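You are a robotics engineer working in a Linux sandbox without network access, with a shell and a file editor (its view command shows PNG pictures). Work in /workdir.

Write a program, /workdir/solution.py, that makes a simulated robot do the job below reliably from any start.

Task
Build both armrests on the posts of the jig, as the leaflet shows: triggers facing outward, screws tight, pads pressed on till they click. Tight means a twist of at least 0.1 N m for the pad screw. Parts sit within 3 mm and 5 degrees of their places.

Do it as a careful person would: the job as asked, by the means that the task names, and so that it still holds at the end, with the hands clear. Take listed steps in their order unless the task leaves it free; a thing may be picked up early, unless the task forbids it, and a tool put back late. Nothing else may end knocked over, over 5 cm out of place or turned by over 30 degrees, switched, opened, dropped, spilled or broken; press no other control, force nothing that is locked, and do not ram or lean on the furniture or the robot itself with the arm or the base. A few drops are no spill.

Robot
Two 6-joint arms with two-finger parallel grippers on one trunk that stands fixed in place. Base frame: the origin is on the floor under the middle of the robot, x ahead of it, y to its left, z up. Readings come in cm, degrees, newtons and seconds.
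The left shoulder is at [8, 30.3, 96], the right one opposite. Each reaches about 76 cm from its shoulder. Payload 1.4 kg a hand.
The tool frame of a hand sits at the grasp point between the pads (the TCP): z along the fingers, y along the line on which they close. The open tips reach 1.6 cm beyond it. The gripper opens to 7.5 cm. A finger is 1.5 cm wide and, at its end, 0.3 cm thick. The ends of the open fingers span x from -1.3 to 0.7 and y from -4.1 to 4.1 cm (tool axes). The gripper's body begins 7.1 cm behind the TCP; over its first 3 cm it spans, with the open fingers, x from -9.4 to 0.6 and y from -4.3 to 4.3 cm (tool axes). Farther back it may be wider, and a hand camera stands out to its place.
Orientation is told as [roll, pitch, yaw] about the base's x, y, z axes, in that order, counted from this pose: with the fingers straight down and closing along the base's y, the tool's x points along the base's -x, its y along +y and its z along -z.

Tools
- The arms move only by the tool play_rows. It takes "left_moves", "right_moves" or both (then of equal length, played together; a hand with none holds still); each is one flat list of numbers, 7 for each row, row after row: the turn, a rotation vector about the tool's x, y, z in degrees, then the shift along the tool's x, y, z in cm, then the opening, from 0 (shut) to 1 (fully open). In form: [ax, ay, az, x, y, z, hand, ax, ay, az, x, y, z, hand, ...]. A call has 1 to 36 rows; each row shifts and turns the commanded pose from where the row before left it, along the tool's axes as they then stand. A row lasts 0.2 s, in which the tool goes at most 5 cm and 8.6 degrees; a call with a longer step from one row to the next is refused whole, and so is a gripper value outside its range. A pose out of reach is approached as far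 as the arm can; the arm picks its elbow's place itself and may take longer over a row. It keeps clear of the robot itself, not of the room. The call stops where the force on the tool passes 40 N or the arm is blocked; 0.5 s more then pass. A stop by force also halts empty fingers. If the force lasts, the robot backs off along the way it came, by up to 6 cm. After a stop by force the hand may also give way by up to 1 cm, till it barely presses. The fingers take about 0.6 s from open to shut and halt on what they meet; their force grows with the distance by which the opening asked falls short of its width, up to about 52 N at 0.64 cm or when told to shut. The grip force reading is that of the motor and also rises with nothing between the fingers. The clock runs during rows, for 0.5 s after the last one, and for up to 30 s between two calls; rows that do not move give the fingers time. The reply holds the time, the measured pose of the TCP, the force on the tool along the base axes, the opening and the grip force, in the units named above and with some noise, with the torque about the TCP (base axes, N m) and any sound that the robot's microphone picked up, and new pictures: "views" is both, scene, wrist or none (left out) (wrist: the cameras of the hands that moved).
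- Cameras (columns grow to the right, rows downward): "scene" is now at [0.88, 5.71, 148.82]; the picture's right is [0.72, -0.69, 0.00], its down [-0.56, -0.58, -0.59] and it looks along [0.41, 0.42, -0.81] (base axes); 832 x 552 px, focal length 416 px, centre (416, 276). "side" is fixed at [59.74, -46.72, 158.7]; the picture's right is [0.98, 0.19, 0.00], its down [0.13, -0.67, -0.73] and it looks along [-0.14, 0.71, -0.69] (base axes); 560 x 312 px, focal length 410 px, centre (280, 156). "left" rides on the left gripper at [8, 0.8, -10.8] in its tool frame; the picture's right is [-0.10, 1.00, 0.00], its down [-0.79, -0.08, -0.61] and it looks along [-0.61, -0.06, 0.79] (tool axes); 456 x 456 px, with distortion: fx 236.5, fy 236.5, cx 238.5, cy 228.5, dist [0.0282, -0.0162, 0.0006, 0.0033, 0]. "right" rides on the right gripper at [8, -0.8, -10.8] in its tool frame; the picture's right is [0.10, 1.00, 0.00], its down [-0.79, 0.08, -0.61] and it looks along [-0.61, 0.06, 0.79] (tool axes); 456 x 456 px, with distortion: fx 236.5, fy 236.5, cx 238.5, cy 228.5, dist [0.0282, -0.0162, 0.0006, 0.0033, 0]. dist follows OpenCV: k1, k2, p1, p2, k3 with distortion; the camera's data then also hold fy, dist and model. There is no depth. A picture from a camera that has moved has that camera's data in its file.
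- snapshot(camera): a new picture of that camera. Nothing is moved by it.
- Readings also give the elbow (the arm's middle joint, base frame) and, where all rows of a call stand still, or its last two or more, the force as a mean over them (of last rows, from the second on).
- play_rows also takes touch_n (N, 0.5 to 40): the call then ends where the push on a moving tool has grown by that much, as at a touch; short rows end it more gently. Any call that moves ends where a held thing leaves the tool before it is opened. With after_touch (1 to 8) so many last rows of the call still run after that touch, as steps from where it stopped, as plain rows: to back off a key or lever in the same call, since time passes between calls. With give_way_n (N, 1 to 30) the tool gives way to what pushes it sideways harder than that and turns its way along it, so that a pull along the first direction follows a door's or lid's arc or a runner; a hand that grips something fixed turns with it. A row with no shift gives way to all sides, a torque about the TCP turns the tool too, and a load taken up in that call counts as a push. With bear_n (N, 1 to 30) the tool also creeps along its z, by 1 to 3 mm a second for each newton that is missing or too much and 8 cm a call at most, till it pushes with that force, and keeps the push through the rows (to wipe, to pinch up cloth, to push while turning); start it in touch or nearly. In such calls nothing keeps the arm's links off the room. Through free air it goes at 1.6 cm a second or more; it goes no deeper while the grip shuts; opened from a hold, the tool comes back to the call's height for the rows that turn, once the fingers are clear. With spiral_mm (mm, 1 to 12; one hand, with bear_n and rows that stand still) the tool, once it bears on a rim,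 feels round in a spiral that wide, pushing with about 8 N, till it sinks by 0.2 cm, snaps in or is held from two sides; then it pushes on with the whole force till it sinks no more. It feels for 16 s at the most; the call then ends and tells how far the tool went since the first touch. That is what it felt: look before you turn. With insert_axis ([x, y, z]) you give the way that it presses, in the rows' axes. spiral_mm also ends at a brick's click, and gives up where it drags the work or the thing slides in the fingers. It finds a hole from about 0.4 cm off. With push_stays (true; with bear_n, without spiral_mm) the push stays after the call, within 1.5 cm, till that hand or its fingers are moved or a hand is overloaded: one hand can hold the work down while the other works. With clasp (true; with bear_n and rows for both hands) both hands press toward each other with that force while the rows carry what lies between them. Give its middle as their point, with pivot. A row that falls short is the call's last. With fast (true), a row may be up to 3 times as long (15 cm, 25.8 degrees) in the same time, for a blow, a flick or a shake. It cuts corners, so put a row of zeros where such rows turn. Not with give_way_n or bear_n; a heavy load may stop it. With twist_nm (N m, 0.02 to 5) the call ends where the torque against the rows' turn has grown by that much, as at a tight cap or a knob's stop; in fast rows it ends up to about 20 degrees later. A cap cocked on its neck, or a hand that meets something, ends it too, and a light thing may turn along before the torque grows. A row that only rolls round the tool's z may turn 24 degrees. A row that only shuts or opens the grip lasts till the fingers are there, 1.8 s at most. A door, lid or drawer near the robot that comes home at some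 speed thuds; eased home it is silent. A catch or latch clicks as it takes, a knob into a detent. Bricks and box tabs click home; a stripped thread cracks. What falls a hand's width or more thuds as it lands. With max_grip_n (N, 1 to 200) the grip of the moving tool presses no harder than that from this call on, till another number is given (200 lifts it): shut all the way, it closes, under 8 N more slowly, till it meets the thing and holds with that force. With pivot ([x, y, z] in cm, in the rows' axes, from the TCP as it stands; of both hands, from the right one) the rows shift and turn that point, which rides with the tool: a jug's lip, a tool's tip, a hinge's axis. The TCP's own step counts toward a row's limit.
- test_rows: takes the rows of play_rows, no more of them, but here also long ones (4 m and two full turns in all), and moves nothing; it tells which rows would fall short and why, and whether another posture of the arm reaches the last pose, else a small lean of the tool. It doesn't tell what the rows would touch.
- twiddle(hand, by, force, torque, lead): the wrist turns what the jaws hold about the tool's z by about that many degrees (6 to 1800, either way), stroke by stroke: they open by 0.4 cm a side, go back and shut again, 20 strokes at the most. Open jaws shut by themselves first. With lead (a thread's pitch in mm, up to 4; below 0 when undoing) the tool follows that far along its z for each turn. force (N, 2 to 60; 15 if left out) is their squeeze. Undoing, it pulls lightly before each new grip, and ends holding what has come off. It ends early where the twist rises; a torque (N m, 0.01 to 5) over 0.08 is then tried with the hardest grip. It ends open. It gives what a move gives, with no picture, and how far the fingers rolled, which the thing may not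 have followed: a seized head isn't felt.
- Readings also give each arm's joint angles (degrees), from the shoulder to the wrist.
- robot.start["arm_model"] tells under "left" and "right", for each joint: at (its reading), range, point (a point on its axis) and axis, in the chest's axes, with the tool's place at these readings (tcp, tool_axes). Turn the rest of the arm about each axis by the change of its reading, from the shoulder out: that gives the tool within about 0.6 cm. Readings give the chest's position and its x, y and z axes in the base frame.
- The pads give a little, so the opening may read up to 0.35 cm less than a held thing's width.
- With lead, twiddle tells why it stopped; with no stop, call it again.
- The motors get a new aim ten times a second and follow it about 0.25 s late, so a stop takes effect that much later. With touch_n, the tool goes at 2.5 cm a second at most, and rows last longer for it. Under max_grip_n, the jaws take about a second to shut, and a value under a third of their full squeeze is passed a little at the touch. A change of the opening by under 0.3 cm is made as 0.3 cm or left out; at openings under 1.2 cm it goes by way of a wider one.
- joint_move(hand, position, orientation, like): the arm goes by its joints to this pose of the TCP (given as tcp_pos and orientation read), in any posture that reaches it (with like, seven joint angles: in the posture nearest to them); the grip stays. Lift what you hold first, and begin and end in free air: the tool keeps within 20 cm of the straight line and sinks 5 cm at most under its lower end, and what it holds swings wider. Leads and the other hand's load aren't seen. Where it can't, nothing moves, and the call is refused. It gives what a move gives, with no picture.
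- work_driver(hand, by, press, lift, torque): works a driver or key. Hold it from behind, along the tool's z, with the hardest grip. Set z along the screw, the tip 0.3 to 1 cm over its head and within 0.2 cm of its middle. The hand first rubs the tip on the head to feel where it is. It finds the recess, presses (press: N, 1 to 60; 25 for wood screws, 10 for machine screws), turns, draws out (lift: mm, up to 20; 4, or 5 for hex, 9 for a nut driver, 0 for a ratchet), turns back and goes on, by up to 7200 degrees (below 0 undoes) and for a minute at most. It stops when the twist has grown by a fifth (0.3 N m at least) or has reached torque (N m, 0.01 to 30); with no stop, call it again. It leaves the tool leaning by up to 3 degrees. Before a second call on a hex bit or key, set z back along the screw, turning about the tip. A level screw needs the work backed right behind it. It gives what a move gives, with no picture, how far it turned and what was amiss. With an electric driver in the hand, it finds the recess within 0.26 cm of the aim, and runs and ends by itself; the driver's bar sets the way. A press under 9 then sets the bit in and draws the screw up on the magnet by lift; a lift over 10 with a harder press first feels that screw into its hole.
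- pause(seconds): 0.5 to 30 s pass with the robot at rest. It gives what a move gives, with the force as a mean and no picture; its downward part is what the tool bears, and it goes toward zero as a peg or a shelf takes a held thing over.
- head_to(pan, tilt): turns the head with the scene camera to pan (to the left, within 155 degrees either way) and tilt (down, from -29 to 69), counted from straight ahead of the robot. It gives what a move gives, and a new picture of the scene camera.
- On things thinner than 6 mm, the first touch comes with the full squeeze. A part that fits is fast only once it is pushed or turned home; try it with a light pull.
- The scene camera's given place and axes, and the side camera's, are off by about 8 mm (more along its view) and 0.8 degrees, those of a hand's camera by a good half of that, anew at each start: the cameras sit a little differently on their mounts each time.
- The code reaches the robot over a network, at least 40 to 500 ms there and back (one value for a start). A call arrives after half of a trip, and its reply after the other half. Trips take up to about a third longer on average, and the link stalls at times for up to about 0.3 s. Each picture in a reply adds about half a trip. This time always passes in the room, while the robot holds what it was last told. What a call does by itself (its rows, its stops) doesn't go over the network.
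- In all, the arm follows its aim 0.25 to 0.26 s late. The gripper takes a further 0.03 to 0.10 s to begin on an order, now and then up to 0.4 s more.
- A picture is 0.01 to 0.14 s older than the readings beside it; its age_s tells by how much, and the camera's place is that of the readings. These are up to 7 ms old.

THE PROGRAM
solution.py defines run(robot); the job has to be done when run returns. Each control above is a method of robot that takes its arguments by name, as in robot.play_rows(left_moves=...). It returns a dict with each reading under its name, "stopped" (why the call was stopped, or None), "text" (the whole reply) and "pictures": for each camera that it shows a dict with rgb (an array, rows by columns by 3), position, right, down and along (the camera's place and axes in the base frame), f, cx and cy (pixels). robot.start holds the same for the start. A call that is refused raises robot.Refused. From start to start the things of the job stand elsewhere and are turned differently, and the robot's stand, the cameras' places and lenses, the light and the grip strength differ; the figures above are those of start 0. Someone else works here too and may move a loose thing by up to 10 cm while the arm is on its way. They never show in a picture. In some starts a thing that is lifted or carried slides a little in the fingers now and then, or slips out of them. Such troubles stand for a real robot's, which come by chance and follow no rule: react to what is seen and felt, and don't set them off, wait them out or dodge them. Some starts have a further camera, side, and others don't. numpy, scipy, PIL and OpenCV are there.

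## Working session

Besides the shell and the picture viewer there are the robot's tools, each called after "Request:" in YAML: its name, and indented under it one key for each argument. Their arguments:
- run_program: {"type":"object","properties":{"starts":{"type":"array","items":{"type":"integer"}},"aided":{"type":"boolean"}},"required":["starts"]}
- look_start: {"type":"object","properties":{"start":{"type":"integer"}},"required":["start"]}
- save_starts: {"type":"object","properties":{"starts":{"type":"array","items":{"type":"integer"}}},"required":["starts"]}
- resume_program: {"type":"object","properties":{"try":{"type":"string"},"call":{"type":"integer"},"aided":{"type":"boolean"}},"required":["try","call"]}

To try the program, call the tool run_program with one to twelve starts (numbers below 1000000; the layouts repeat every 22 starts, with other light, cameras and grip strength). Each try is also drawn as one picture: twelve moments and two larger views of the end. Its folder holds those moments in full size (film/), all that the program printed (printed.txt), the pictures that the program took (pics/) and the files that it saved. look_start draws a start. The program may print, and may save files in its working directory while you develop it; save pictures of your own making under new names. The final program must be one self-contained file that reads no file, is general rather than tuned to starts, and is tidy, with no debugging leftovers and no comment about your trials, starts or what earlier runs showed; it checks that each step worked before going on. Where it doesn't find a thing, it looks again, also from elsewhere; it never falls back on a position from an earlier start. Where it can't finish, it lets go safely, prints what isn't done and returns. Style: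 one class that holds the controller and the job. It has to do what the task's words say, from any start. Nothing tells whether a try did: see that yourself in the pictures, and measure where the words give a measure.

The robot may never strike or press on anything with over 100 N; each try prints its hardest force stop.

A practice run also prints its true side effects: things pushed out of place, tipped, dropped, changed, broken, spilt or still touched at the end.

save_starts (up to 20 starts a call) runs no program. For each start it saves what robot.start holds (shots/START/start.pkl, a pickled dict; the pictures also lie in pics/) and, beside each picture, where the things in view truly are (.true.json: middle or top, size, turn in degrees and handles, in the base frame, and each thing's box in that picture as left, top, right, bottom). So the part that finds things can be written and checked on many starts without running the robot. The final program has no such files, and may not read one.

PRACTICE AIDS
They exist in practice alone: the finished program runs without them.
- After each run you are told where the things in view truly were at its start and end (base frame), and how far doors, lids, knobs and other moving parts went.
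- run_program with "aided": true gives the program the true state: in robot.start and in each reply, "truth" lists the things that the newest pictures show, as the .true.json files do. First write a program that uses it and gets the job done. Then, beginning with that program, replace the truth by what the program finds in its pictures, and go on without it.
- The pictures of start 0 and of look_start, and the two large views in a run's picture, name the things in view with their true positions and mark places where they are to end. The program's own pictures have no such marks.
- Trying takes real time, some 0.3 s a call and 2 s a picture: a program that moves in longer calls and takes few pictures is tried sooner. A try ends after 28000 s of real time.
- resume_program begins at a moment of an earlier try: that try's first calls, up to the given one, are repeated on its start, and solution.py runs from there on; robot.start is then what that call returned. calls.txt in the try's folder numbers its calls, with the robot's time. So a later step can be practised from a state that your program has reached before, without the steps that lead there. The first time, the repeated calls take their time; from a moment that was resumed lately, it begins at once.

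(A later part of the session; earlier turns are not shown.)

Request:
run_program:
  starts: [224,226,228,230,232,234,235,236,238,240,242,244]

```text
start 224: the program ran to its end; ended at 2687 s after 954 calls; force stops 0; side effects: none; picture: runs/102_start224/film.png
truly, at the start (base frame, cm): arm column middle [58.1, 27.5, 78.2], turned 154.0 degrees; height trigger middle [36.6, 5.4, 74.8], turned 42.0 degrees; trigger spring middle [48.6, 27.9, 74.9], turned 7.0 degrees; pad plate middle [35.7, 20.1, 74.5], turned -159.0 degrees; arm column middle [62.6, -35.0, 78.2], turned 179.0 degrees; height trigger middle [46.5, 14.4, 74.8], turned 38.0 degrees; trigger spring middle [37.1, -11.1, 74.9], turned 28.0 degrees; pad plate middle [57.0, -25.0, 74.5], turned -92.0 degrees; pad screw middle [47.9, -20.2, 74.4], turned -49.0 degrees; arm pad middle [42.5, 46.0, 75.4], turned 128.0 degrees; pad screw middle [43.5, 20.3, 74.4], turned 167.0 degrees; pad screw middle [46.7, -9.3, 74.4], turned 114.0 degrees; arm pad middle [47.2, -35.6, 75.4], turned -102.0 degrees; edge strip middle [59.1, -44.0, 74.4], turned -90.0 degrees; back slat middle [60.6, -49.0, 75.4], turned 0.0 degrees; back slat middle [60.6, -54.0, 75.4], turned 0.0 degrees
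truly, at the end (base frame, cm): arm column middle [60.6, 9.0, 81.7], turned 90.0 degrees; height trigger middle [60.6, 10.3, 85.1], turned 90.0 degrees; pad plate middle [60.7, 9.0, 86.4], turned -91.0 degrees; arm column middle [60.6, -5.0, 81.7], turned -90.0 degrees; height trigger middle [60.6, -6.4, 85.1], turned -89.0 degrees; pad plate middle [60.5, -4.9, 86.4], turned -89.0 degrees; arm pad middle [60.7, 9.0, 87.3], turned 89.0 degrees; arm pad middle [60.5, -4.9, 87.3], turned -89.0 degrees
truly, parts that move: way bar (green end pushed in: it drives in; red: o slides from -5 (shut) to 5 (open) mm: 5 at the start, 5 to 5 on the way, 5 at the end; electric cross screwdriver shaft turns from 0 (shut) to 360 (open) degrees: 0 at the start, -9706.4 to 0.1 on the way, -9706.4 at the end
Setback while trying to mount a trigger: the trigger is not in the fingers
Both armrests are built.

start 226: the program ran to its end; ended at 2244 s after 803 calls; force stops 0; side effects: none; picture: runs/102_start226/film.png
truly, at the start (base frame, cm): arm column middle [35.5, 24.4, 78.2], turned 167.0 degrees; height trigger middle [39.1, 35.4, 74.8], turned 81.0 degrees; trigger spring middle [46.3, 16.9, 74.9], turned -45.0 degrees; pad plate middle [50.2, 33.0, 74.5], turned -87.0 degrees; arm column middle [58.3, -11.7, 78.2], turned 118.0 degrees; height trigger middle [35.2, 2.7, 74.8], turned 127.0 degrees; trigger spring middle [46.6, 12.4, 74.9], turned -155.0 degrees; pad plate middle [57.7, -20.0, 74.5], turned -88.0 degrees; pad screw middle [53.0, 30.0, 74.4], turned -96.0 degrees; pad screw middle [65.2, 6.2, 74.4], turned -87.0 degrees; arm pad middle [55.3, 49.2, 75.4], turned -12.0 degrees; pad screw middle [32.2, -3.9, 74.4], turned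 156.0 degrees; pad screw middle [43.3, 23.3, 74.4], turned -52.0 degrees; arm pad middle [55.6, -32.0, 75.4], turned -93.0 degrees; edge strip middle [54.1, -39.0, 74.4], turned -90.0 degrees; back slat middle [55.6, -44.0, 75.4], turned 0.0 degrees
truly, at the end (base frame, cm): arm column middle [55.6, 13.9, 81.7], turned 90.0 degrees; height trigger middle [55.6, -1.4, 85.1], turned -91.0 degrees; trigger spring middle [55.6, 13.9, 85.8], turned -49.0 degrees; pad plate middle [55.6, 14.0, 86.4], turned -90.0 degrees; arm column middle [55.6, -0.1, 81.7], turned -90.0 degrees; height trigger middle [55.6, 15.3, 85.1], turned 89.0 degrees; pad plate middle [55.5, -0.1, 86.4], turned -89.0 degrees; arm pad middle [55.6, 14.0, 87.3], turned -90.0 degrees; arm pad middle [55.5, -0.1, 87.3], turned -90.0 degrees
truly, parts that move: way bar (green end pushed in: it drives in; red: o slides from -5 (shut) to 5 (open) mm: 5 at the start, 5 to 5 on the way, 5 at the end; electric cross screwdriver shaft turns from 0 (shut) to 360 (open) degrees: 0 at the start, -9585.7 to 0.3 on the way, -9585.2 at the end
Setback while trying to mount a column: the screw is not in the fingers
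Both armrests are built.

start 228: the program ran to its end; ended at 2327 s after 812 calls; force stops 0; side effects: none; picture: runs/102_start228/film.png
truly, at the start (base frame, cm): arm column middle [61.5, 14.3, 78.2], turned -82.0 degrees; height trigger middle [39.0, 16.9, 74.8], turned -23.0 degrees; trigger spring middle [47.3, -1.1, 74.9], turned 13.0 degrees; pad plate middle [57.9, 21.8, 74.5], turned -87.0 degrees; arm column middle [42.1, -23.2, 78.2], turned -10.0 degrees; height trigger middle [28.2, -13.4, 74.8], turned 84.0 degrees; trigger spring middle [30.5, -20.9, 74.9], turned -39.0 degrees; pad plate middle [55.9, -25.6, 74.5], turned -97.0 degrees; pad screw middle [46.1, 16.1, 74.4], turned 157.0 degrees; pad screw middle [53.8, 15.6, 74.4], turned 154.0 degrees; arm pad middle [38.0, 29.9, 75.4], turned -58.0 degrees; pad screw middle [35.7, 9.8, 74.4], turned 95.0 degrees; pad screw middle [31.0, -3.3, 74.4], turned 87.0 degrees; arm pad middle [48.5, -41.8, 75.4], turned -92.0 degrees; short gas lift middle [36.6, 71.5, 84.1], turned -90.0 degrees; cross screwdriver middle [55.5, 70.2, 84.1], turned -90.0 degrees
truly, at the end (base frame, cm): arm column middle [55.6, 3.9, 81.7], turned 90.0 degrees; height trigger middle [55.7, -11.4, 85.1], turned -90.0 degrees; pad plate middle [55.7, 3.9, 86.4], turned -91.0 degrees; arm column middle [55.6, -10.0, 81.7], turned -90.0 degrees; height trigger middle [55.6, 5.3, 85.1], turned 90.0 degrees; pad plate middle [55.7, -10.0, 86.4], turned -90.0 degrees; arm pad middle [55.7, 3.9, 87.3], turned -91.0 degrees; arm pad middle [55.7, -10.0, 87.3], turned -90.0 degrees
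truly, parts that move: way bar (green end pushed in: it drives in; red: o slides from -5 (shut) to 5 (open) mm: 5 at the start, 5 to 5 on the way, 5 at the end; electric cross screwdriver shaft turns from 0 (shut) to 360 (open) degrees: 0 at the start, -9566.6 to 0.2 on the way, -9566.6 at the end
Setback while trying to mount a spring: the spring is no longer where it was
Setback while trying to mount a plate: the plate is not in the fingers
Setback while trying to mount a plate: the plate is not in the fingers
Setback while trying to mount a screw: the screw is not in the fingers
Both armrests are built.

start 230: the program ran to its end; ended at 2190 s after 869 calls; force stops 0; side effects: none; picture: runs/102_start230/film.png
truly, at the start (base frame, cm): arm column middle [43.3, 15.0, 78.2], turned -94.0 degrees; height trigger middle [24.2, 10.8, 74.8], turned 37.0 degrees; trigger spring middle [35.0, -10.2, 74.9], turned 34.0 degrees; pad plate middle [62.8, 21.8, 74.5], turned 91.0 degrees; arm column middle [66.1, -0.9, 78.2], turned 141.0 degrees; height trigger middle [35.3, -31.5, 74.8], turned -153.0 degrees; trigger spring middle [52.1, -28.6, 74.9], turned -121.0 degrees; pad plate middle [52.8, -19.8, 74.5], turned -96.0 degrees; arm pad middle [57.2, 38.5, 75.4], turned 39.0 degrees; pad screw middle [44.2, 24.4, 74.4], turned 46.0 degrees; pad screw middle [48.5, -13.7, 74.4], turned -100.0 degrees; arm pad middle [48.2, -39.3, 75.4], turned -83.0 degrees
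truly, at the end (base frame, cm): arm column middle [55.6, -10.0, 81.7], turned -90.0 degrees; height trigger middle [55.6, -11.3, 85.1], turned -91.0 degrees; pad plate middle [55.5, 4.0, 86.4], turned 90.0 degrees; arm column middle [55.6, 3.9, 81.7], turned 90.0 degrees; height trigger middle [55.6, 5.3, 85.1], turned 89.0 degrees; trigger spring middle [55.7, -10.0, 85.8], turned -91.0 degrees; pad plate middle [55.6, -9.9, 86.4], turned -90.0 degrees; arm pad middle [55.5, 4.0, 87.3], turned 90.0 degrees; arm pad middle [55.6, -9.9, 87.3], turned -90.0 degrees
truly, parts that move: way bar (green end pushed in: it drives in; red: o slides from -5 (shut) to 5 (open) mm: 5 at the start, 5 to 5 on the way, 5 at the end; electric cross screwdriver shaft turns from 0 (shut) to 360 (open) degrees: 0 at the start, -9712.4 to 0 on the way, -9712.4 at the end
Setback while trying to mount a trigger: the trigger is no longer where it was
Both armrests are built.

start 232: the program ran to its end; ended at 2670 s after 906 calls; force stops 0; side effects: none; picture: runs/102_start232/film.png
truly, at the start (base frame, cm): arm column middle [51.2, 33.4, 78.2], turned 56.0 degrees; height trigger middle [49.2, -26.6, 74.8], turned -43.0 degrees; trigger spring middle [51.1, -18.6, 74.9], turned 17.0 degrees; pad plate middle [59.3, 10.5, 74.5], turned -67.0 degrees; arm column middle [41.5, -28.9, 78.2], turned -162.0 degrees; height trigger middle [30.7, -30.3, 74.8], turned -26.0 degrees; trigger spring middle [71.4, -20.4, 74.9], turned 43.0 degrees; pad plate middle [56.0, -37.4, 74.5], turned 74.0 degrees; pad screw middle [47.4, 11.0, 74.4], turned -39.0 degrees; pad screw middle [57.6, -34.8, 74.9], turned 63.0 degrees; arm pad middle [59.2, 21.4,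 75.4], turned -94.0 degrees; pad screw middle [38.9, -8.9, 74.4], turned -150.0 degrees; pad screw middle [55.5, -29.2, 74.4], turned -16.0 degrees; arm pad middle [50.7, -51.3, 75.4], turned -85.0 degrees; short gas lift middle [41.6, 61.5, 84.1], turned -90.0 degrees; plate screw middle [38.5, 71.5, 75.8], turned -90.0 degrees
truly, at the end (base frame, cm): arm column middle [60.6, -6.0, 81.7], turned 90.0 degrees; height trigger middle [60.6, -4.7, 85.1], turned 89.0 degrees; pad plate middle [60.6, -20.1, 86.4], turned -92.0 degrees; arm column middle [60.6, -20.0, 81.7], turned -90.0 degrees; height trigger middle [60.6, -21.4, 85.1], turned -91.0 degrees; pad plate middle [60.7, -6.0, 86.4], turned 88.0 degrees; arm pad middle [60.7, -6.0, 87.3], turned -92.0 degrees; arm pad middle [60.6, -20.1, 87.3], turned -92.0 degrees
truly, parts that move: way bar (green end pushed in: it drives in; red: o slides from -5 (shut) to 5 (open) mm: 5 at the start, 5 to 5 on the way, 5 at the end; electric cross screwdriver shaft turns from 0 (shut) to 360 (open) degrees: 0 at the start, -9655.7 to 0.2 on the way, -9655.2 at the end
Setback while trying to mount a pad: the pad is not in the fingers
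Both armrests are built.

start 234: the program ran to its end; ended at 2461 s after 895 calls; force stops 0; side effects: none; picture: runs/102_start234/film.png
truly, at the start (base frame, cm): arm column middle [54.2, 31.7, 78.2], turned -125.0 degrees; height trigger middle [42.3, 20.0, 74.8], turned -30.0 degrees; trigger spring middle [31.6, 13.2, 74.9], turned 105.0 degrees; pad plate middle [57.7, 21.4, 74.5], turned -102.0 degrees; arm column middle [57.4, -16.2, 78.2], turned 69.0 degrees; height trigger middle [43.8, -16.8, 74.8], turned 89.0 degrees; trigger spring middle [41.7, -26.1, 74.9], turned -49.0 degrees; pad plate middle [54.7, -25.4, 74.5], turned -86.0 degrees; pad screw middle [66.5, 13.4, 74.4], turned -91.0 degrees; pad screw middle [43.6, 14.0, 74.4], turned 78.0 degrees; arm pad middle [55.8, 49.9, 75.4], turned -115.0 degrees; pad screw middle [53.2, -26.9, 75.1], turned 69.0 degrees; pad screw middle [38.6, -12.0, 74.4], turned -152.0 degrees; arm pad middle [40.0, -36.8, 75.4], turned 82.0 degrees; edge strip middle [54.1, -44.0, 74.4], turned -90.0 degrees; back slat middle [55.6, -49.0, 75.4], turned 0.0 degrees
truly, at the end (base frame, cm): arm column middle [55.6, -5.0, 81.7], turned -90.0 degrees; height trigger middle [55.6, -6.4, 85.1], turned -90.0 degrees; pad plate middle [55.6, 8.9, 86.4], turned -92.0 degrees; arm column middle [55.6, 8.9, 81.7], turned 90.0 degrees; height trigger middle [55.6, 10.3, 85.1], turned 90.0 degrees; trigger spring middle [55.6, 8.9, 85.8], turned 2.0 degrees; pad plate middle [55.5, -5.0, 86.4], turned -90.0 degrees; arm pad middle [55.6, 8.9, 87.3], turned -92.0 degrees; arm pad middle [55.5, -5.0, 87.3], turned 90.0 degrees
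truly, parts that move: electric cross screwdriver shaft turns from 0 (shut) to 360 (open) degrees: 0 at the start, -9616 to 0.1 on the way, -9616 at the end; way bar (green end pushed in: it drives in; red: o slides from -5 (shut) to 5 (open) mm: 5 at the start, 5 to 5 on the way, 5 at the end
Setback while trying to mount a plate: the plate is not in the fingers
Setback while trying to mount a plate: the plate is not in the fingers
Setback while trying to mount a screw: the right arm was stopped: out of reach
Setback while trying to mount a screw: the right arm was stopped: out of reach
Both armrests are built.

start 235: the program ran to its end; ended at 2686 s after 1018 calls; force stops 0; side effects: none; picture: runs/102_start235/film.png
truly, at the start (base frame, cm): arm column middle [53.0, 12.6, 78.2], turned -160.0 degrees; height trigger middle [28.6, 18.0, 74.8], turned -32.0 degrees; trigger spring middle [37.9, 25.6, 74.9], turned 23.0 degrees; pad plate middle [51.2, 24.0, 74.5], turned -90.0 degrees; arm column middle [44.3, -20.6, 78.2], turned 93.0 degrees; height trigger middle [31.6, -25.9, 74.8], turned 36.0 degrees; trigger spring middle [32.3, -20.9, 74.9], turned 37.0 degrees; pad plate middle [53.4, -29.0, 74.5], turned -87.0 degrees; pad screw middle [59.8, -19.1, 74.4], turned -14.0 degrees; pad screw middle [48.5, 3.3, 74.4], turned 9.0 degrees; arm pad middle [53.7, 39.2, 75.4], turned -43.0 degrees; pad screw middle [46.9, 23.7, 74.7], turned 77.0 degrees; pad screw middle [37.8, -15.6, 74.4], turned 172.0 degrees; arm pad middle [40.6, -40.0, 75.4], turned -109.0 degrees; short gas lift middle [36.6, 71.5, 84.1], turned -90.0 degrees; cross screwdriver middle [55.5, 70.2, 84.1], turned -90.0 degrees
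truly, at the end (base frame, cm): arm column middle [55.6, -10.0, 81.7], turned -90.0 degrees; height trigger middle [55.7, -11.3, 85.1], turned -90.0 degrees; pad plate middle [55.5, 4.0, 86.4], turned -90.0 degrees; arm column middle [55.6, 3.9, 81.7], turned 90.0 degrees; height trigger middle [55.6, 5.3, 85.1], turned 90.0 degrees; pad plate middle [55.8, -10.0, 86.4], turned -91.0 degrees; arm pad middle [55.5, 4.0, 87.3], turned -90.0 degrees; arm pad middle [55.8, -10.0, 87.3], turned -91.0 degrees
truly, parts that move: way bar (green end pushed in: it drives in; red: o slides from -5 (shut) to 5 (open) mm: 5 at the start, 5 to 5 on the way, 5 at the end; electric cross screwdriver shaft turns from 0 (shut) to 360 (open) degrees: 0 at the start, -9746.5 to 0 on the way, -9746.5 at the end
Setback while trying to mount a plate: the plate is not in the fingers
Setback while trying to mount a screw: the screw is not in the fingers
Both armrests are built.

start 236: the program ran to its end; ended at 2307 s after 871 calls; force stops 0; side effects: none; picture: runs/102_start236/film.png
truly, at the start (base frame, cm): arm column middle [54.6, 29.1, 78.2], turned -65.0 degrees; height trigger middle [37.9, -3.2, 74.8], turned -99.0 degrees; trigger spring middle [33.1, 7.7, 74.9], turned 142.0 degrees; pad plate middle [38.0, 29.5, 74.5], turned 90.0 degrees; arm column middle [66.0, -0.7, 78.2], turned -72.0 degrees; height trigger middle [28.5, -21.0, 74.8], turned -66.0 degrees; trigger spring middle [46.3, -16.2, 74.9], turned 79.0 degrees; pad plate middle [55.8, -21.5, 74.5], turned -85.0 degrees; pad screw middle [32.4, -10.8, 74.4], turned 143.0 degrees; arm pad middle [59.0, 38.5, 75.4], turned -83.0 degrees; pad screw middle [43.0, -9.4,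 74.4], turned 149.0 degrees; pad screw middle [42.7, 18.9, 74.4], turned 155.0 degrees; arm pad middle [60.8, -30.0, 75.4], turned 87.0 degrees; edge strip middle [54.1, -39.0, 74.4], turned -90.0 degrees; back slat middle [55.6, -44.0, 75.4], turned 0.0 degrees; back slat middle [55.6, -49.0, 75.4], turned 0.0 degrees
truly, at the end (base frame, cm): arm column middle [55.6, 0.0, 81.7], turned -90.0 degrees; height trigger middle [55.6, -1.3, 85.1], turned -89.0 degrees; trigger spring middle [55.7, 13.9, 85.8], turned 153.0 degrees; pad plate middle [55.8, 13.9, 86.4], turned 90.0 degrees; arm column middle [55.6, 13.9, 81.7], turned 90.0 degrees; height trigger middle [55.7, 15.3, 85.1], turned 90.0 degrees; pad plate middle [55.5, 0.0, 86.4], turned -91.0 degrees; arm pad middle [55.8, 13.9, 87.3], turned -90.0 degrees; arm pad middle [55.5, 0.0, 87.3], turned 89.0 degrees
truly, parts that move: way bar (green end pushed in: it drives in; red: o slides from -5 (shut) to 5 (open) mm: 5 at the start, 5 to 5 on the way, 5 at the end; electric cross screwdriver shaft turns from 0 (shut) to 360 (open) degrees: 0 at the start, -9698.7 to 0 on the way, -9698.7 at the end
Setback while trying to mount a column: the column is no longer where it was
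Both armrests are built.

start 238: the program ran to its end; ended at 3683 s after 1413 calls; force stops 0; side effects: ar drivers power is still touched; picture: runs/102_start238/film.png
truly, at the start (base frame, cm): arm column middle [42.8, 54.7, 78.2], turned -59.0 degrees; height trigger middle [27.1, 40.0, 74.8], turned 83.0 degrees; trigger spring middle [24.6, 48.5, 74.9], turned -162.0 degrees; pad plate middle [35.4, 57.8, 74.5], turned -49.0 degrees; arm column middle [61.9, 29.3, 78.2], turned -139.0 degrees; height trigger middle [51.9, 12.4, 74.8], turned 131.0 degrees; trigger spring middle [51.4, 21.3, 74.9], turned -9.0 degrees; pad plate middle [67.9, 17.9, 74.5], turned -40.0 degrees; arm pad middle [19.0, 68.9, 75.4], turned 148.0 degrees; pad screw middle [20.8, 33.7, 74.4], turned 34.0 degrees; pad screw middle [52.1, 6.1, 74.4], turned 134.0 degrees; arm pad middle [64.1, -0.5, 75.4], turned -57.0 degrees; electric cross screwdriver middle [69.8, 36.2, 89.9], turned -45.0 degrees; way bar (green end pushed in: it drives in; red: o middle [69.5, 35.9, 84.8], slid to 0.5 (shut -0.5, open 0.5)
truly, at the end (base frame, cm): arm column middle [53.4, 32.2, 81.7], turned -46.0 degrees; height trigger middle [54.4, 31.2, 85.1], turned -46.0 degrees; trigger spring middle [53.4, 32.1, 85.8], turned -44.0 degrees; pad plate middle [43.6, 42.2, 86.4], turned -46.0 degrees; arm column middle [43.5, 42.1, 81.7], turned 134.0 degrees; height trigger middle [42.6, 43.1, 85.1], turned 134.0 degrees; pad plate middle [53.4, 32.1, 86.4], turned -46.0 degrees; pad screw middle [56.0, 34.7, 85.7], turned 157.0 degrees; arm pad middle [19.0, 68.9, 75.4], turned 148.0 degrees; pad screw middle [50.8, 29.7, 85.7], turned 89.0 degrees; arm pad middle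 [64.1, -0.5, 75.4], turned -57.0 degrees; way bar (green end pushed in: it drives in; red: o middle [69.4, 36.1, 87.0], slid to 0.5 (shut -0.5, open 0.5); electric cross screwdriver middle [69.7, 36.6, 92.1], turned -47.0 degrees; electric cross screwdriver shaft middle [69.8, 36.3, 81.7], turned to -10725.0 degrees (shut 0.0, open 360.0); cross screwdriver middle [75.8, 30.2, 84.1], turned -45.0 degrees; edge strip middle [80.0, 3.6, 74.4], turned -45.0 degrees
truly, parts that move: way bar (green end pushed in: it drives in; red: o slides from -5 (shut) to 5 (open) mm: 5 at the start, 5 to 5 on the way, 5 at the end; electric cross screwdriver shaft turns from 0 (shut) to 360 (open) degrees: 0 at the start, -10726.2 to 0 on the way, -10725 at the end
Setback while trying to mount a spring: the spring is no longer where it was
Setback while trying to mount a plate: the plate is not in the fingers
Setback while trying to mount a screw: the screw is not in the fingers
Setback while trying to mount a screw: the left arm was stopped: out of reach
Setback while trying to mount a screw: the screw is not in the fingers
Setback while trying to tighten the screws: the bit slides off the screw
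Setback while trying to tighten the screws: the left arm was stopped: out of reach
Setback while trying to find the parts: the left arm was stopped: out of reach
Setback while trying to find the parts: the left arm was stopped: out of reach
Setback while trying to find the parts: the left arm was stopped: out of reach
Setback while trying to find the parts: the left arm was stopped: out of reach
Setback while trying to find the parts: the left arm was stopped: out of reach
Setback while trying to find the parts: the left arm was stopped: out of reach
Setback while trying to find the parts: the left arm was stopped: out of reach
Setback while trying to find the parts: the left arm was stopped: out of reach
Setback while trying to find the parts: the left arm was stopped: out of reach
Setback while letting go: the left arm was stopped: out of reach
Setback while letting go: the left arm was stopped: out of reach
Not done: find the parts; mount a pad; take the hands clear.

start 240: the program ran to its end; ended at 2286 s after 897 calls; force stops 0; side effects: none; picture: runs/102_start240/film.png
truly, at the start (base frame, cm): arm column middle [58.1, 15.9, 78.2], turned 70.0 degrees; height trigger middle [46.6, 5.9, 74.8], turned -129.0 degrees; trigger spring middle [35.9, -17.0, 74.9], turned 69.0 degrees; pad plate middle [38.2, 17.0, 74.5], turned -21.0 degrees; arm column middle [34.9, -24.5, 78.2], turned 6.0 degrees; height trigger middle [37.2, 3.9, 74.8], turned 120.0 degrees; trigger spring middle [27.1, -22.5, 74.9], turned 118.0 degrees; pad plate middle [53.8, -27.9, 74.5], turned -62.0 degrees; pad screw middle [42.1, -24.4, 74.4], turned 158.0 degrees; pad screw middle [24.1, -29.8, 74.4], turned 137.0 degrees; arm pad middle [47.1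, 39.8, 75.4], turned -120.0 degrees; pad screw middle [42.4, -20.6, 74.4], turned 77.0 degrees; pad screw middle [23.1, -22.0, 74.4], turned 115.0 degrees; arm pad middle [44.6, -44.1, 75.4], turned -113.0 degrees; short gas lift middle [36.6, 66.5, 84.1], turned -90.0 degrees; electric cross screwdriver middle [70.0, -23.8, 89.9], turned -90.0 degrees
truly, at the end (base frame, cm): arm column middle [55.6, -1.0, 81.7], turned 90.0 degrees; height trigger middle [55.6, -16.4, 85.1], turned -90.0 degrees; pad plate middle [55.6, -15.0, 86.4], turned -91.0 degrees; arm column middle [55.6, -15.0, 81.7], turned -90.0 degrees; height trigger middle [55.6, 0.4, 85.1], turned 90.0 degrees; trigger spring middle [55.6, -15.0, 85.8], turned 55.0 degrees; pad plate middle [55.7, -0.9, 86.4], turned -91.0 degrees; arm pad middle [55.7, -0.9, 87.3], turned -91.0 degrees; arm pad middle [55.6, -15.0, 87.3], turned -91.0 degrees
truly, parts that move: way bar (green end pushed in: it drives in; red: o slides from -5 (shut) to 5 (open) mm: 5 at the start, 5 to 5 on the way, 5 at the end; electric cross screwdriver shaft turns from 0 (shut) to 360 (open) degrees: 0 at the start, 0 to 0 on the way, 0 at the end
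Setback while trying to mount a trigger: the trigger is no longer where it was
Both armrests are built.

start 242: the program ran to its end; ended at 3015 s after 994 calls; force stops 0; side effects: none; picture: runs/102_start242/film.png
truly, at the start (base frame, cm): arm column middle [53.2, 47.9, 78.2], turned 48.0 degrees; height trigger middle [26.8, 25.3, 74.8], turned 42.0 degrees; trigger spring middle [38.7, 48.8, 74.9], turned 171.0 degrees; pad plate middle [36.1, 60.2, 74.5], turned -79.0 degrees; arm column middle [47.5, 9.8, 78.2], turned -137.0 degrees; height trigger middle [32.9, 18.8, 74.8], turned -41.0 degrees; trigger spring middle [41.4, 15.6, 74.9], turned 41.0 degrees; pad plate middle [64.1, 21.6, 74.5], turned 52.0 degrees; pad screw middle [26.5, 30.7, 74.4], turned -60.0 degrees; arm pad middle [14.4, 65.3, 75.4], turned 147.0 degrees; pad screw middle [47.1, 15.9, 74.4], turned -155.0 degrees; pad screw middle [60.9, 37.3, 74.4], turned -163.0 degrees; arm pad middle [79.4, 14.6, 75.4], turned 148.0 degrees; electric cross screwdriver middle [69.8, 36.2, 89.9], turned -45.0 degrees; leaflet middle [56.3, 68.4, 87.3], turned -46.0 degrees; way bar (green end pushed in: it drives in; red: o middle [69.5, 35.9, 84.8], slid to 0.5 (shut -0.5, open 0.5)
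truly, at the end (base frame, cm): arm column middle [43.6, 42.1, 81.7], turned 135.0 degrees; height trigger middle [54.5, 31.3, 85.1], turned -44.0 degrees; pad plate middle [43.6, 42.2, 86.4], turned -44.0 degrees; arm column middle [53.5, 32.2, 81.7], turned -45.0 degrees; height trigger middle [42.6, 43.1, 85.1], turned 135.0 degrees; trigger spring middle [53.5, 32.2, 85.8], turned 63.0 degrees; pad plate middle [53.5, 32.1, 86.4], turned 136.0 degrees; arm pad middle [43.6, 42.2, 87.3], turned 136.0 degrees; arm pad middle [53.5, 32.1, 87.3], turned 136.0 degrees; short gas lift middle [-17.6, 76.4, 84.1], turned -45.0 degrees; cross screwdriver middle [-3.4, 88.9, 84.1], turned -45.0 degrees; electric cross screwdriver middle [-9.4, 94.9, 89.9], turned -45.0 degrees; way bar (green end pushed in: it drives in; red: o middle [-9.7, 94.6, 84.8], slid to 0.5 (shut -0.5, open 0.5); plate screw middle [-26.9, 81.3, 75.8], turned -45.0 degrees; plate screw middle [-24.5, 83.7, 75.8], turned -45.0 degrees
truly, parts that move: way bar (green end pushed in: it drives in; red: o slides from -5 (shut) to 5 (open) mm: 5 at the start, 5 to 5 on the way, 5 at the end; electric cross screwdriver shaft turns from 0 (shut) to 360 (open) degrees: 0 at the start, -9647.2 to 0 on the way, -9647 at the end
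Setback while trying to mount a trigger: the trigger is no longer where it was
Setback while trying to mount a trigger: the left arm was stopped: out of reach
Setback while trying to mount a screw: the screw is not in the fingers
Both armrests are built.

start 244: the program ran to its end; ended at 2353 s after 845 calls; force stops 0; side effects: none; picture: runs/102_start244/film.png
truly, at the start (base frame, cm): arm column middle [44.4, 17.4, 78.2], turned 140.0 degrees; height trigger middle [37.6, -0.9, 74.8], turned -13.0 degrees; trigger spring middle [65.1, 9.4, 74.9], turned -171.0 degrees; pad plate middle [58.0, 16.3, 74.5], turned -92.0 degrees; arm column middle [57.2, -18.1, 78.2], turned -64.0 degrees; height trigger middle [45.3, -21.4, 74.8], turned -50.0 degrees; trigger spring middle [31.7, -7.5, 74.9], turned -93.0 degrees; pad plate middle [38.2, -22.4, 74.5], turned 1.0 degrees; pad screw middle [47.4, -2.3, 74.4], turned 169.0 degrees; pad screw middle [40.1, 7.8, 74.4], turned 124.0 degrees; arm pad middle [49.1, 39.5, 75.4], turned -34.0 degrees; pad screw middle [36.7, -12.5, 74.4], turned 52.0 degrees; pad screw middle [57.4, -25.1, 74.4], turned -178.0 degrees; arm pad middle [49.4, -39.5, 75.4], turned -98.0 degrees; electric cross screwdriver middle [70.0, -18.8, 89.9], turned -90.0 degrees; cross screwdriver middle [70.0, -27.3, 84.1], turned -90.0 degrees
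truly, at the end (base frame, cm): arm column middle [55.6, 3.9, 81.7], turned 90.0 degrees; height trigger middle [55.6, 5.3, 85.1], turned 90.0 degrees; pad plate middle [55.5, 3.9, 86.4], turned -89.0 degrees; arm column middle [55.6, -10.0, 81.7], turned -90.0 degrees; height trigger middle [55.6, -11.3, 85.1], turned -91.0 degrees; trigger spring middle [55.6, -10.0, 85.8], turned -124.0 degrees; pad plate middle [55.5, -10.0, 86.4], turned -90.0 degrees; arm pad middle [55.5, 3.9, 87.3], turned -89.0 degrees; arm pad middle [55.5, -10.0, 87.3], turned -90.0 degrees
truly, parts that move: electric cross screwdriver shaft turns from 0 (shut) to 360 (open) degrees: 0 at the start, -9556.2 to 0 on the way, -9555.8 at the end; way bar (green end pushed in: it drives in; red: o slides from -5 (shut) to 5 (open) mm: 5 at the start, 5 to 5 on the way, 5 at the end
Both armrests are built.
```

```bash
cd /workdir; md5sum solution.py final_v18.py; grep -c pause runs/102_start240/calls.txt runs/102_start244/calls.txt; tail -60 runs/102_start238/calls.txt | tr '\n' ';'; ls runs/102_start238/pics | sed 's/_.*//' | sort -n | uniq | tail -5
```

```text
79faca1b5b6d4e1d5b2e6758a4781d33  solution.py
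79faca1b5b6d4e1d5b2e6758a4781d33  final_v18.py
runs/102_start240/calls.txt:19
runs/102_start244/calls.txt:21
1354 3572.7 s snapshot;1355 3575.6 s play_rows;1356 3577.8 s play_rows;1357 3578.0 s snapshot;1358 3578.2 s snapshot;1359 3580.9 s play_rows;1360 3582.7 s play_rows;1361 3584.5 s play_rows;1362 3586.4 s play_rows;1363 3589.2 s play_rows;1364 3592.1 s play_rows;1365 3594.9 s play_rows;1366 3597.7 s play_rows;1367 3598.8 s play_rows;1368 3601.2 s play_rows;1369 3603.4 s play_rows;1370 3605.4 s play_rows;1371 3605.6 s snapshot;1372 3605.7 s snapshot;1373 3608.9 s play_rows;1374 3611.1 s play_rows;1375 3613.4 s play_rows;1376 3613.5 s snapshot;1377 3613.7 s snapshot;1378 3616.2 s play_rows;1379 3619.1 s play_rows;1380 3621.9 s play_rows;1381 3624.8 s play_rows;1382 3626.0 s play_rows;1383 3628.4 s play_rows;1384 3630.7 s play_rows;1385 3632.6 s play_rows;1386 3632.8 s snapshot;1387 3633.0 s snapshot;1388 3636.1 s play_rows;1389 3638.3 s play_rows;1390 3640.6 s play_rows;1391 3640.7 s snapshot;1392 3640.9 s snapshot;1393 3643.5 s play_rows;1394 3645.3 s play_rows;1395 3648.2 s play_rows;1396 3651.0 s play_rows;1397 3653.8 s play_rows;1398 3655.3 s play_rows;1399 3657.7 s play_rows;1400 3659.9 s play_rows;1401 3662.0 s play_rows;1402 3662.1 s snapshot;1403 3662.3 s snapshot;1404 3665.4 s play_rows;1405 3667.7 s play_rows;1406 3669.9 s play_rows;1407 3670.0 s snapshot;1408 3670.2 s snapshot;1409 3672.8 s play_rows;1410 3675.6 s play_rows;1411 3678.4 s play_rows;1412 3681.3 s play_rows;1413 3682.7 s play_rows;1460
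1470
1471
1475
1476
```

View /workdir/runs/102_start240/film.png

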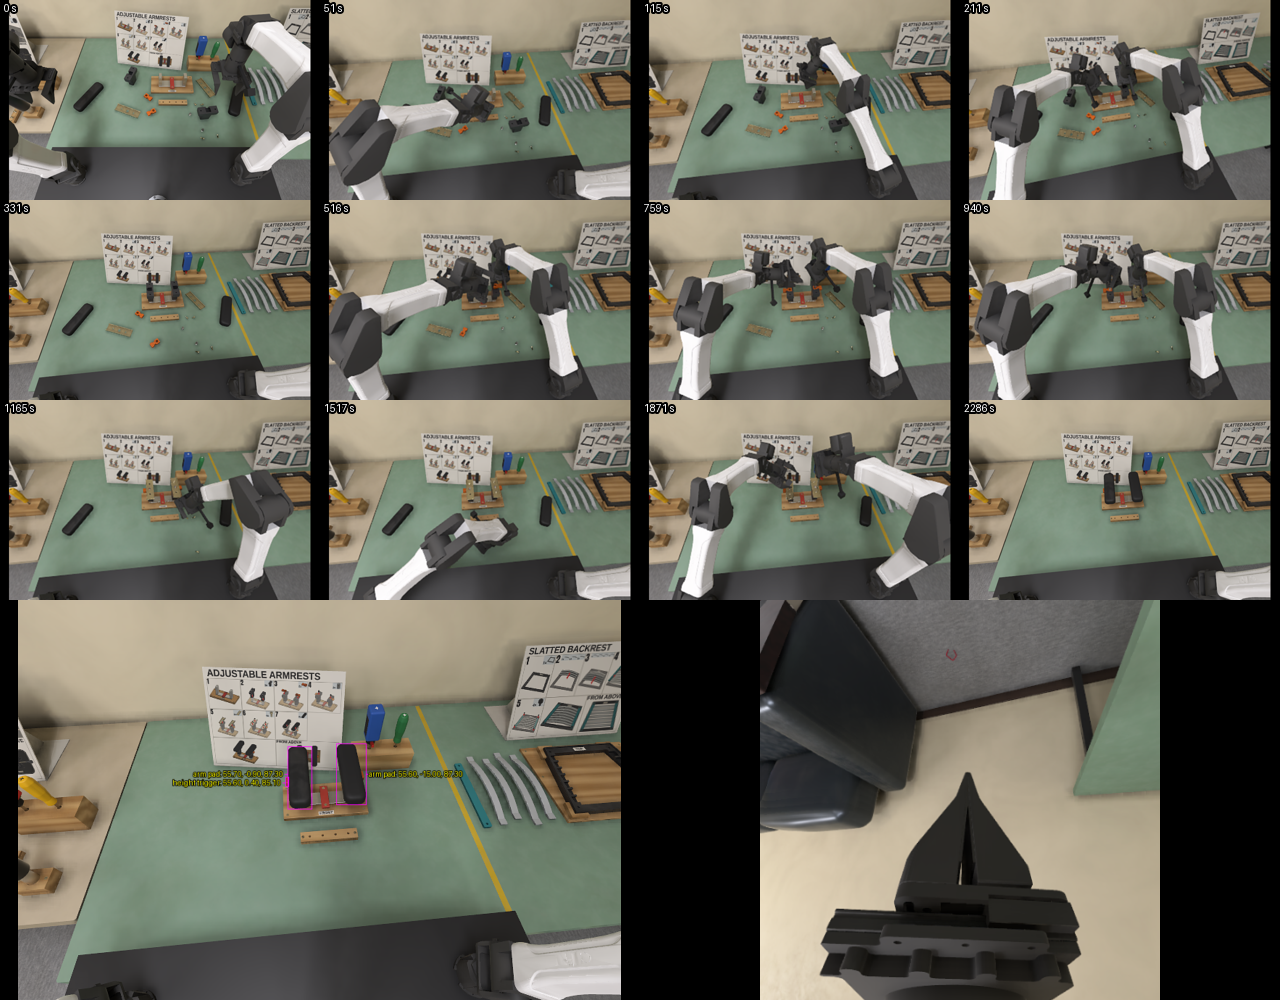

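View /workdir/runs/102_start238/film.png

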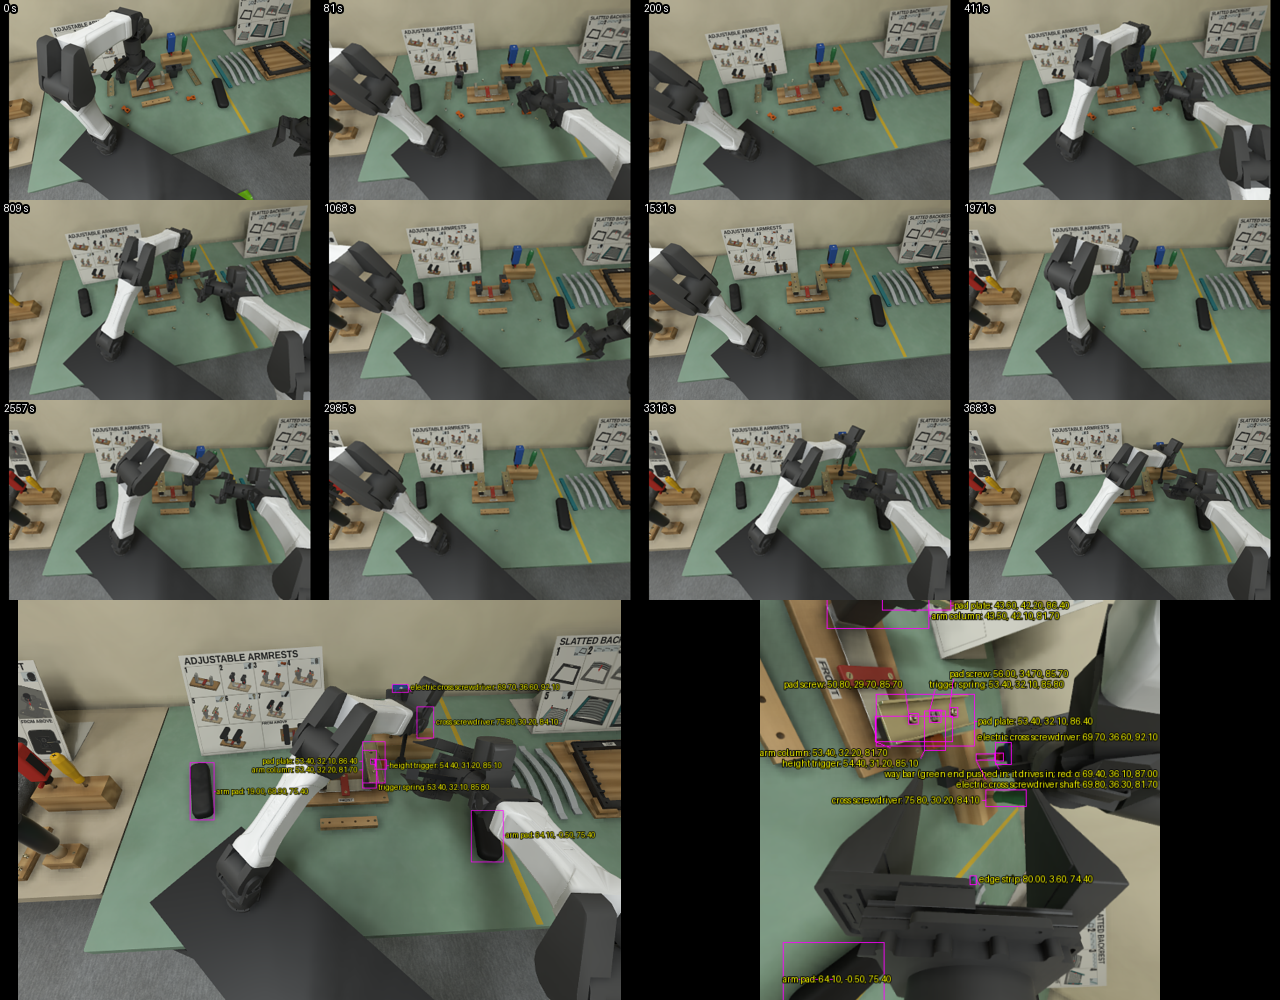

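```bash
cd /workdir; cat > ver.py <<'E'
import glob,json,numpy as np,cv2
P={224:[(60.6,9),(60.6,-5)],226:[(55.6,13.9),(55.6,0)],228:[(55.6,3.9),(55.6,-10)],230:[(55.6,3.9),(55.6,-10)],232:[(60.6,-6),(60.6,-20)],234:[(55.6,8.9),(55.6,-5)],235:[(55.6,3.9),(55.6,-10)],236:[(55.6,13.9),(55.6,0)],240:[(55.6,-1),(55.6,-15)],242:[(43.6,42.1),(53.5,32.2)],244:[(55.6,3.9),(55.6,-10)]}
rows=[]
for s,posts in P.items():
    F=sorted([f for f in glob.glob('runs/102_start%d/pics/*.json'%s) if 'left' in f or 'right' in f],key=lambda f:int(f.split('/')[-1].split('_')[0]))
    ax=np.array([1,1,0])/2**.5 if s==242 else np.array([1,0,0]);row=[]
    for p in posts:
        c=np.r_[p,86.1];got=[]
        for f in F[::-1][:110]:
            j=json.load(open(f));e=np.array(j['position']);R=np.array([j['right'],j['down'],j['along']])
            def pr(x): q=(x-e)@R.T;return q[...,:2]/q[...,2:]*j['f']+[j['cx'],j['cy']],q[...,2]
            d=np.linalg.norm(e-c)
            pts=c+np.outer(np.linspace(-5,5,11),ax);uv,z=pr(pts)
            if d>30 or (e-c)[2]/d<.55 or z.min()<5 or uv.min()<12 or uv.max()>444: continue
            im=cv2.imread(f[:-4]+'png');u=uv[5];h=int(8.5*j['f']/z[5])
            crop=cv2.warpAffine(im,np.array([[1,0,h-u[0]],[0,1,h-u[1]]]),(2*h,2*h));crop=cv2.resize(crop,(250,250),interpolation=cv2.INTER_CUBIC)
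            hsv=cv2.cvtColor(crop[75:175,75:175],cv2.COLOR_BGR2HSV)
            dark=(hsv[...,2]<60).mean()
            if dark>.22: continue
            cv2.putText(crop,'%d %s'%(s,f.split('/')[-1][:-5]),(3,14),0,.45,(0,255,255),1);got.append(crop)
            if len(got)==1: break
        row+=got+[np.zeros((250,250,3),np.uint8)]*(1-len(got))
    rows+=row
rows+=[np.zeros((250,250,3),np.uint8)]*2
cv2.imwrite('/tmp/v.png',np.vstack([np.hstack(rows[k:k+6]) for k in range(0,24,6)]))
ims=[]
for s in P:
    im=cv2.imread('runs/102_start%d/film.png'%s)[600:1000,18:622];ims.append(cv2.resize(im,(500,331)));cv2.putText(ims[-1],str(s),(3,20),0,.7,(0,0,255),2)
ims.append(ims[0]*0)
cv2.imwrite('/tmp/e.png',np.vstack([np.hstack(ims[k:k+3]) for k in range(0,12,3)]))
E
python3 ver.py; tail -32 solution.py; grep -n "out of reach\|was stopped" -B12 -A6 src/c_motion.py | head -80
```

```text
                    self.free_hands()
                upset = False
                action()
            except (Trouble, ValueError, self.robot.Refused) as trouble:
                print('Setback while trying to %s: %s' % (name, trouble))
                self.setbacks, self.counted, upset = self.setbacks + 1, False, True
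            idle += 1
            if self.progress() > best:
                best, idle, self.setbacks = self.progress(), 0, 0

    def run(self):
        try:
            self.build()
        finally:
            left = [name for name, _ in self.to_do()]
            if left:
                self.let_go()
            print('Not done: %s.' % '; '.join(left) if left else 'Both armrests are built.')

    def let_go(self):
        """Put away what the hands hold and take them clear; failing that, open them where they are."""
        for _ in range(2):
            try:
                self.free_hands()
                self.park(*self.arms.values())
                return
            except (Trouble, self.robot.Refused) as trouble:
                print('Setback while letting go: %s' % trouble)


def run(robot):
    ArmrestBuilder(robot).run()
113-            for count in itertools.count(1):
114-                poses = forward(arm.nominal, np.linspace(last, aim, count + 1))
115-                steps = to_step(inv(poses[:-1]) @ poses[1:])
116-                if norm(steps[:, :3]).max() < 4.8 and norm(steps[:, 3:]).max() < 8.4:
117-                    break
118-            rows += [[*step[3:], *step[:3]] for step in steps]
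119-            last = aim
120-        rows += [[0] * 6] * hold
121-        for first in range(0, len(rows), 36):
122-            moves = [float(v) for row in rows[first:first + 36] for v in (*row, arm.opening / FULL_OPENING)]
123-            extra = {k: v for k, v in options.items() if k != 'views' or first + 36 >= len(rows)}
124-            reply = self.call('play_rows', **{arm.name + '_moves': moves}, **extra)
125:            if reply['stopped'] or 'out of reach' in reply['text']:
126-                arm.aim, arm.load = arm.read.copy(), np.zeros(6)
127:                reply['stopped'] = reply['stopped'] or 'out of reach'
128-                if 'left the tool' in reply['stopped'] and arm.held:
129-                    self.lose(arm)
130-                return reply
131-        arm.aim = np.array(last)
132-        return reply
133-
--
149-            torques += joint_torques(arm, q, apply(arm.grip, part.middle), [0, 0, part.weight])
150-        return torques / STIFFNESS
151-
152-    def bear(self, arm, q, point, force):
153-        """With the joints at q, push down at a point of the tool. The push lasts till the next move."""
154-        arm.load = self.lead(arm, q, (point, [0, 0, -force]))
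155-        return self.play(arm, [q - arm.offset + arm.load])
156-
157-    def lean(self, arm, goal, point, force, rows=5, stay=5):
158-        """Ease toward a tool pose against whatever is touched, with a force at a point of the tool and a slight tremor."""
159-        q = inverse(arm, goal)
160-        if joint_room(q) < -3:
161:            raise Trouble('a pose is out of reach')
162-        arm.load = self.lead(arm, q, (point, force))
163-        aims = np.linspace(arm.aim, q - arm.offset + arm.load, rows + 1)
164-        aims = [*aims[1:], *[aims[-1]] * stay]
165-        sizes = ([0.75] * len(aims) + TREMOR)[-len(aims):]
166-        return self.play(arm, [aim + (-1) ** k * sizes[k] * WRIST for k, aim in enumerate(aims)])
167-
--
174-            way, last = np.where(moving, np.copysign(1, q - last), way), np.where(moving, q, last)
175-            arm.load = self.lead(arm, last, push)
176-            friction = arm.friction * (FRICTION_PLAY + FRICTION_BY_REACH * norm((forward(arm, last) - arm.base)[:2, 3]))
177-            slack_aim = np.where(way == 0, rest, last - arm.offset + way * arm.backlash) + arm.load
178-            aims.append(slack_aim + way * friction * ~shaken)
179-        laden, full_load = arm.held is self.driver is not None, arm.load
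180-        arm.load = full_load + laden * arm.relief * friction * SHOULDER
181-        aims += [aims[-1]] * 2 + [slack_aim + arm.load - full_load] * (len(TREMOR) - 3 if shake else 1)
182-        sizes = [0.75] * (len(aims) - len(TREMOR)) + TREMOR
183-        reply = self.play(arm, [aim + (-1) ** k * sizes[k] * shaken for k, aim in enumerate(aims)], **options)
184-        if reply['stopped']:
185-            if not (laden and 'blocked;' in reply['stopped'] and abs(last - self.joints(arm)).max() < 8):
186:                raise Trouble('the %s arm was stopped: %s' % (arm.name, reply['stopped']))
187-            # The lag under the driver's weight can pass for a blocked arm. The command then starts anew from where the arm
188-            # stood, and the wrist sinks till it is led again. From then on, the shoulder's friction bears more of the weight.
189-            arm.relief = min(arm.relief + 0.15, 0.55)
190-            arm.aim = arm.read + 0.8 * full_load * WRIST * ((last - self.joints(arm)) * full_load > 0.4 * full_load ** 2)
191-            arm.load = full_load + (arm.relief + 0.2) * friction * SHOULDER
192-            aim = np.where(WRIST, last - arm.offset, arm.read) + arm.load
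--
203-        arm.friction = arm.friction * wider
204-        arm.aim = arm.aim - move.way * (short - (wider - 1) * move.friction)
205-
206-    def line_joints(self, arm, goal, start=None, step=1.0):
207-        start = self.tool(arm) if start is None else start
208-        turn = to_step(inv(start) @ goal)
209-        count = int(1 + max(norm(turn[:3]) / step, norm(turn[3:]) / (3 * step)))
210-        return inverse(arm, np.array([start @ from_step(turn * k / count) for k in range(1, count + 1)]))
211-
212-    def line(self, arm, goal, step=1.0, **options):
213-        path = self.line_joints(arm, goal, step=step)
214-        if joint_room(path).min() < -3:
215:            raise Trouble('a straight move is out of reach')
216-        self.drive(arm, path, **options)
217-
218-    def passage(self, arm, goal, margin):
219-        """A test of whether a straight move of the joints is free on a way to goal; near the way's ends it asks for less room."""
220-        start, opening, headroom = self.joints(arm), max(arm.opening, arm.width), self.headroom()
```

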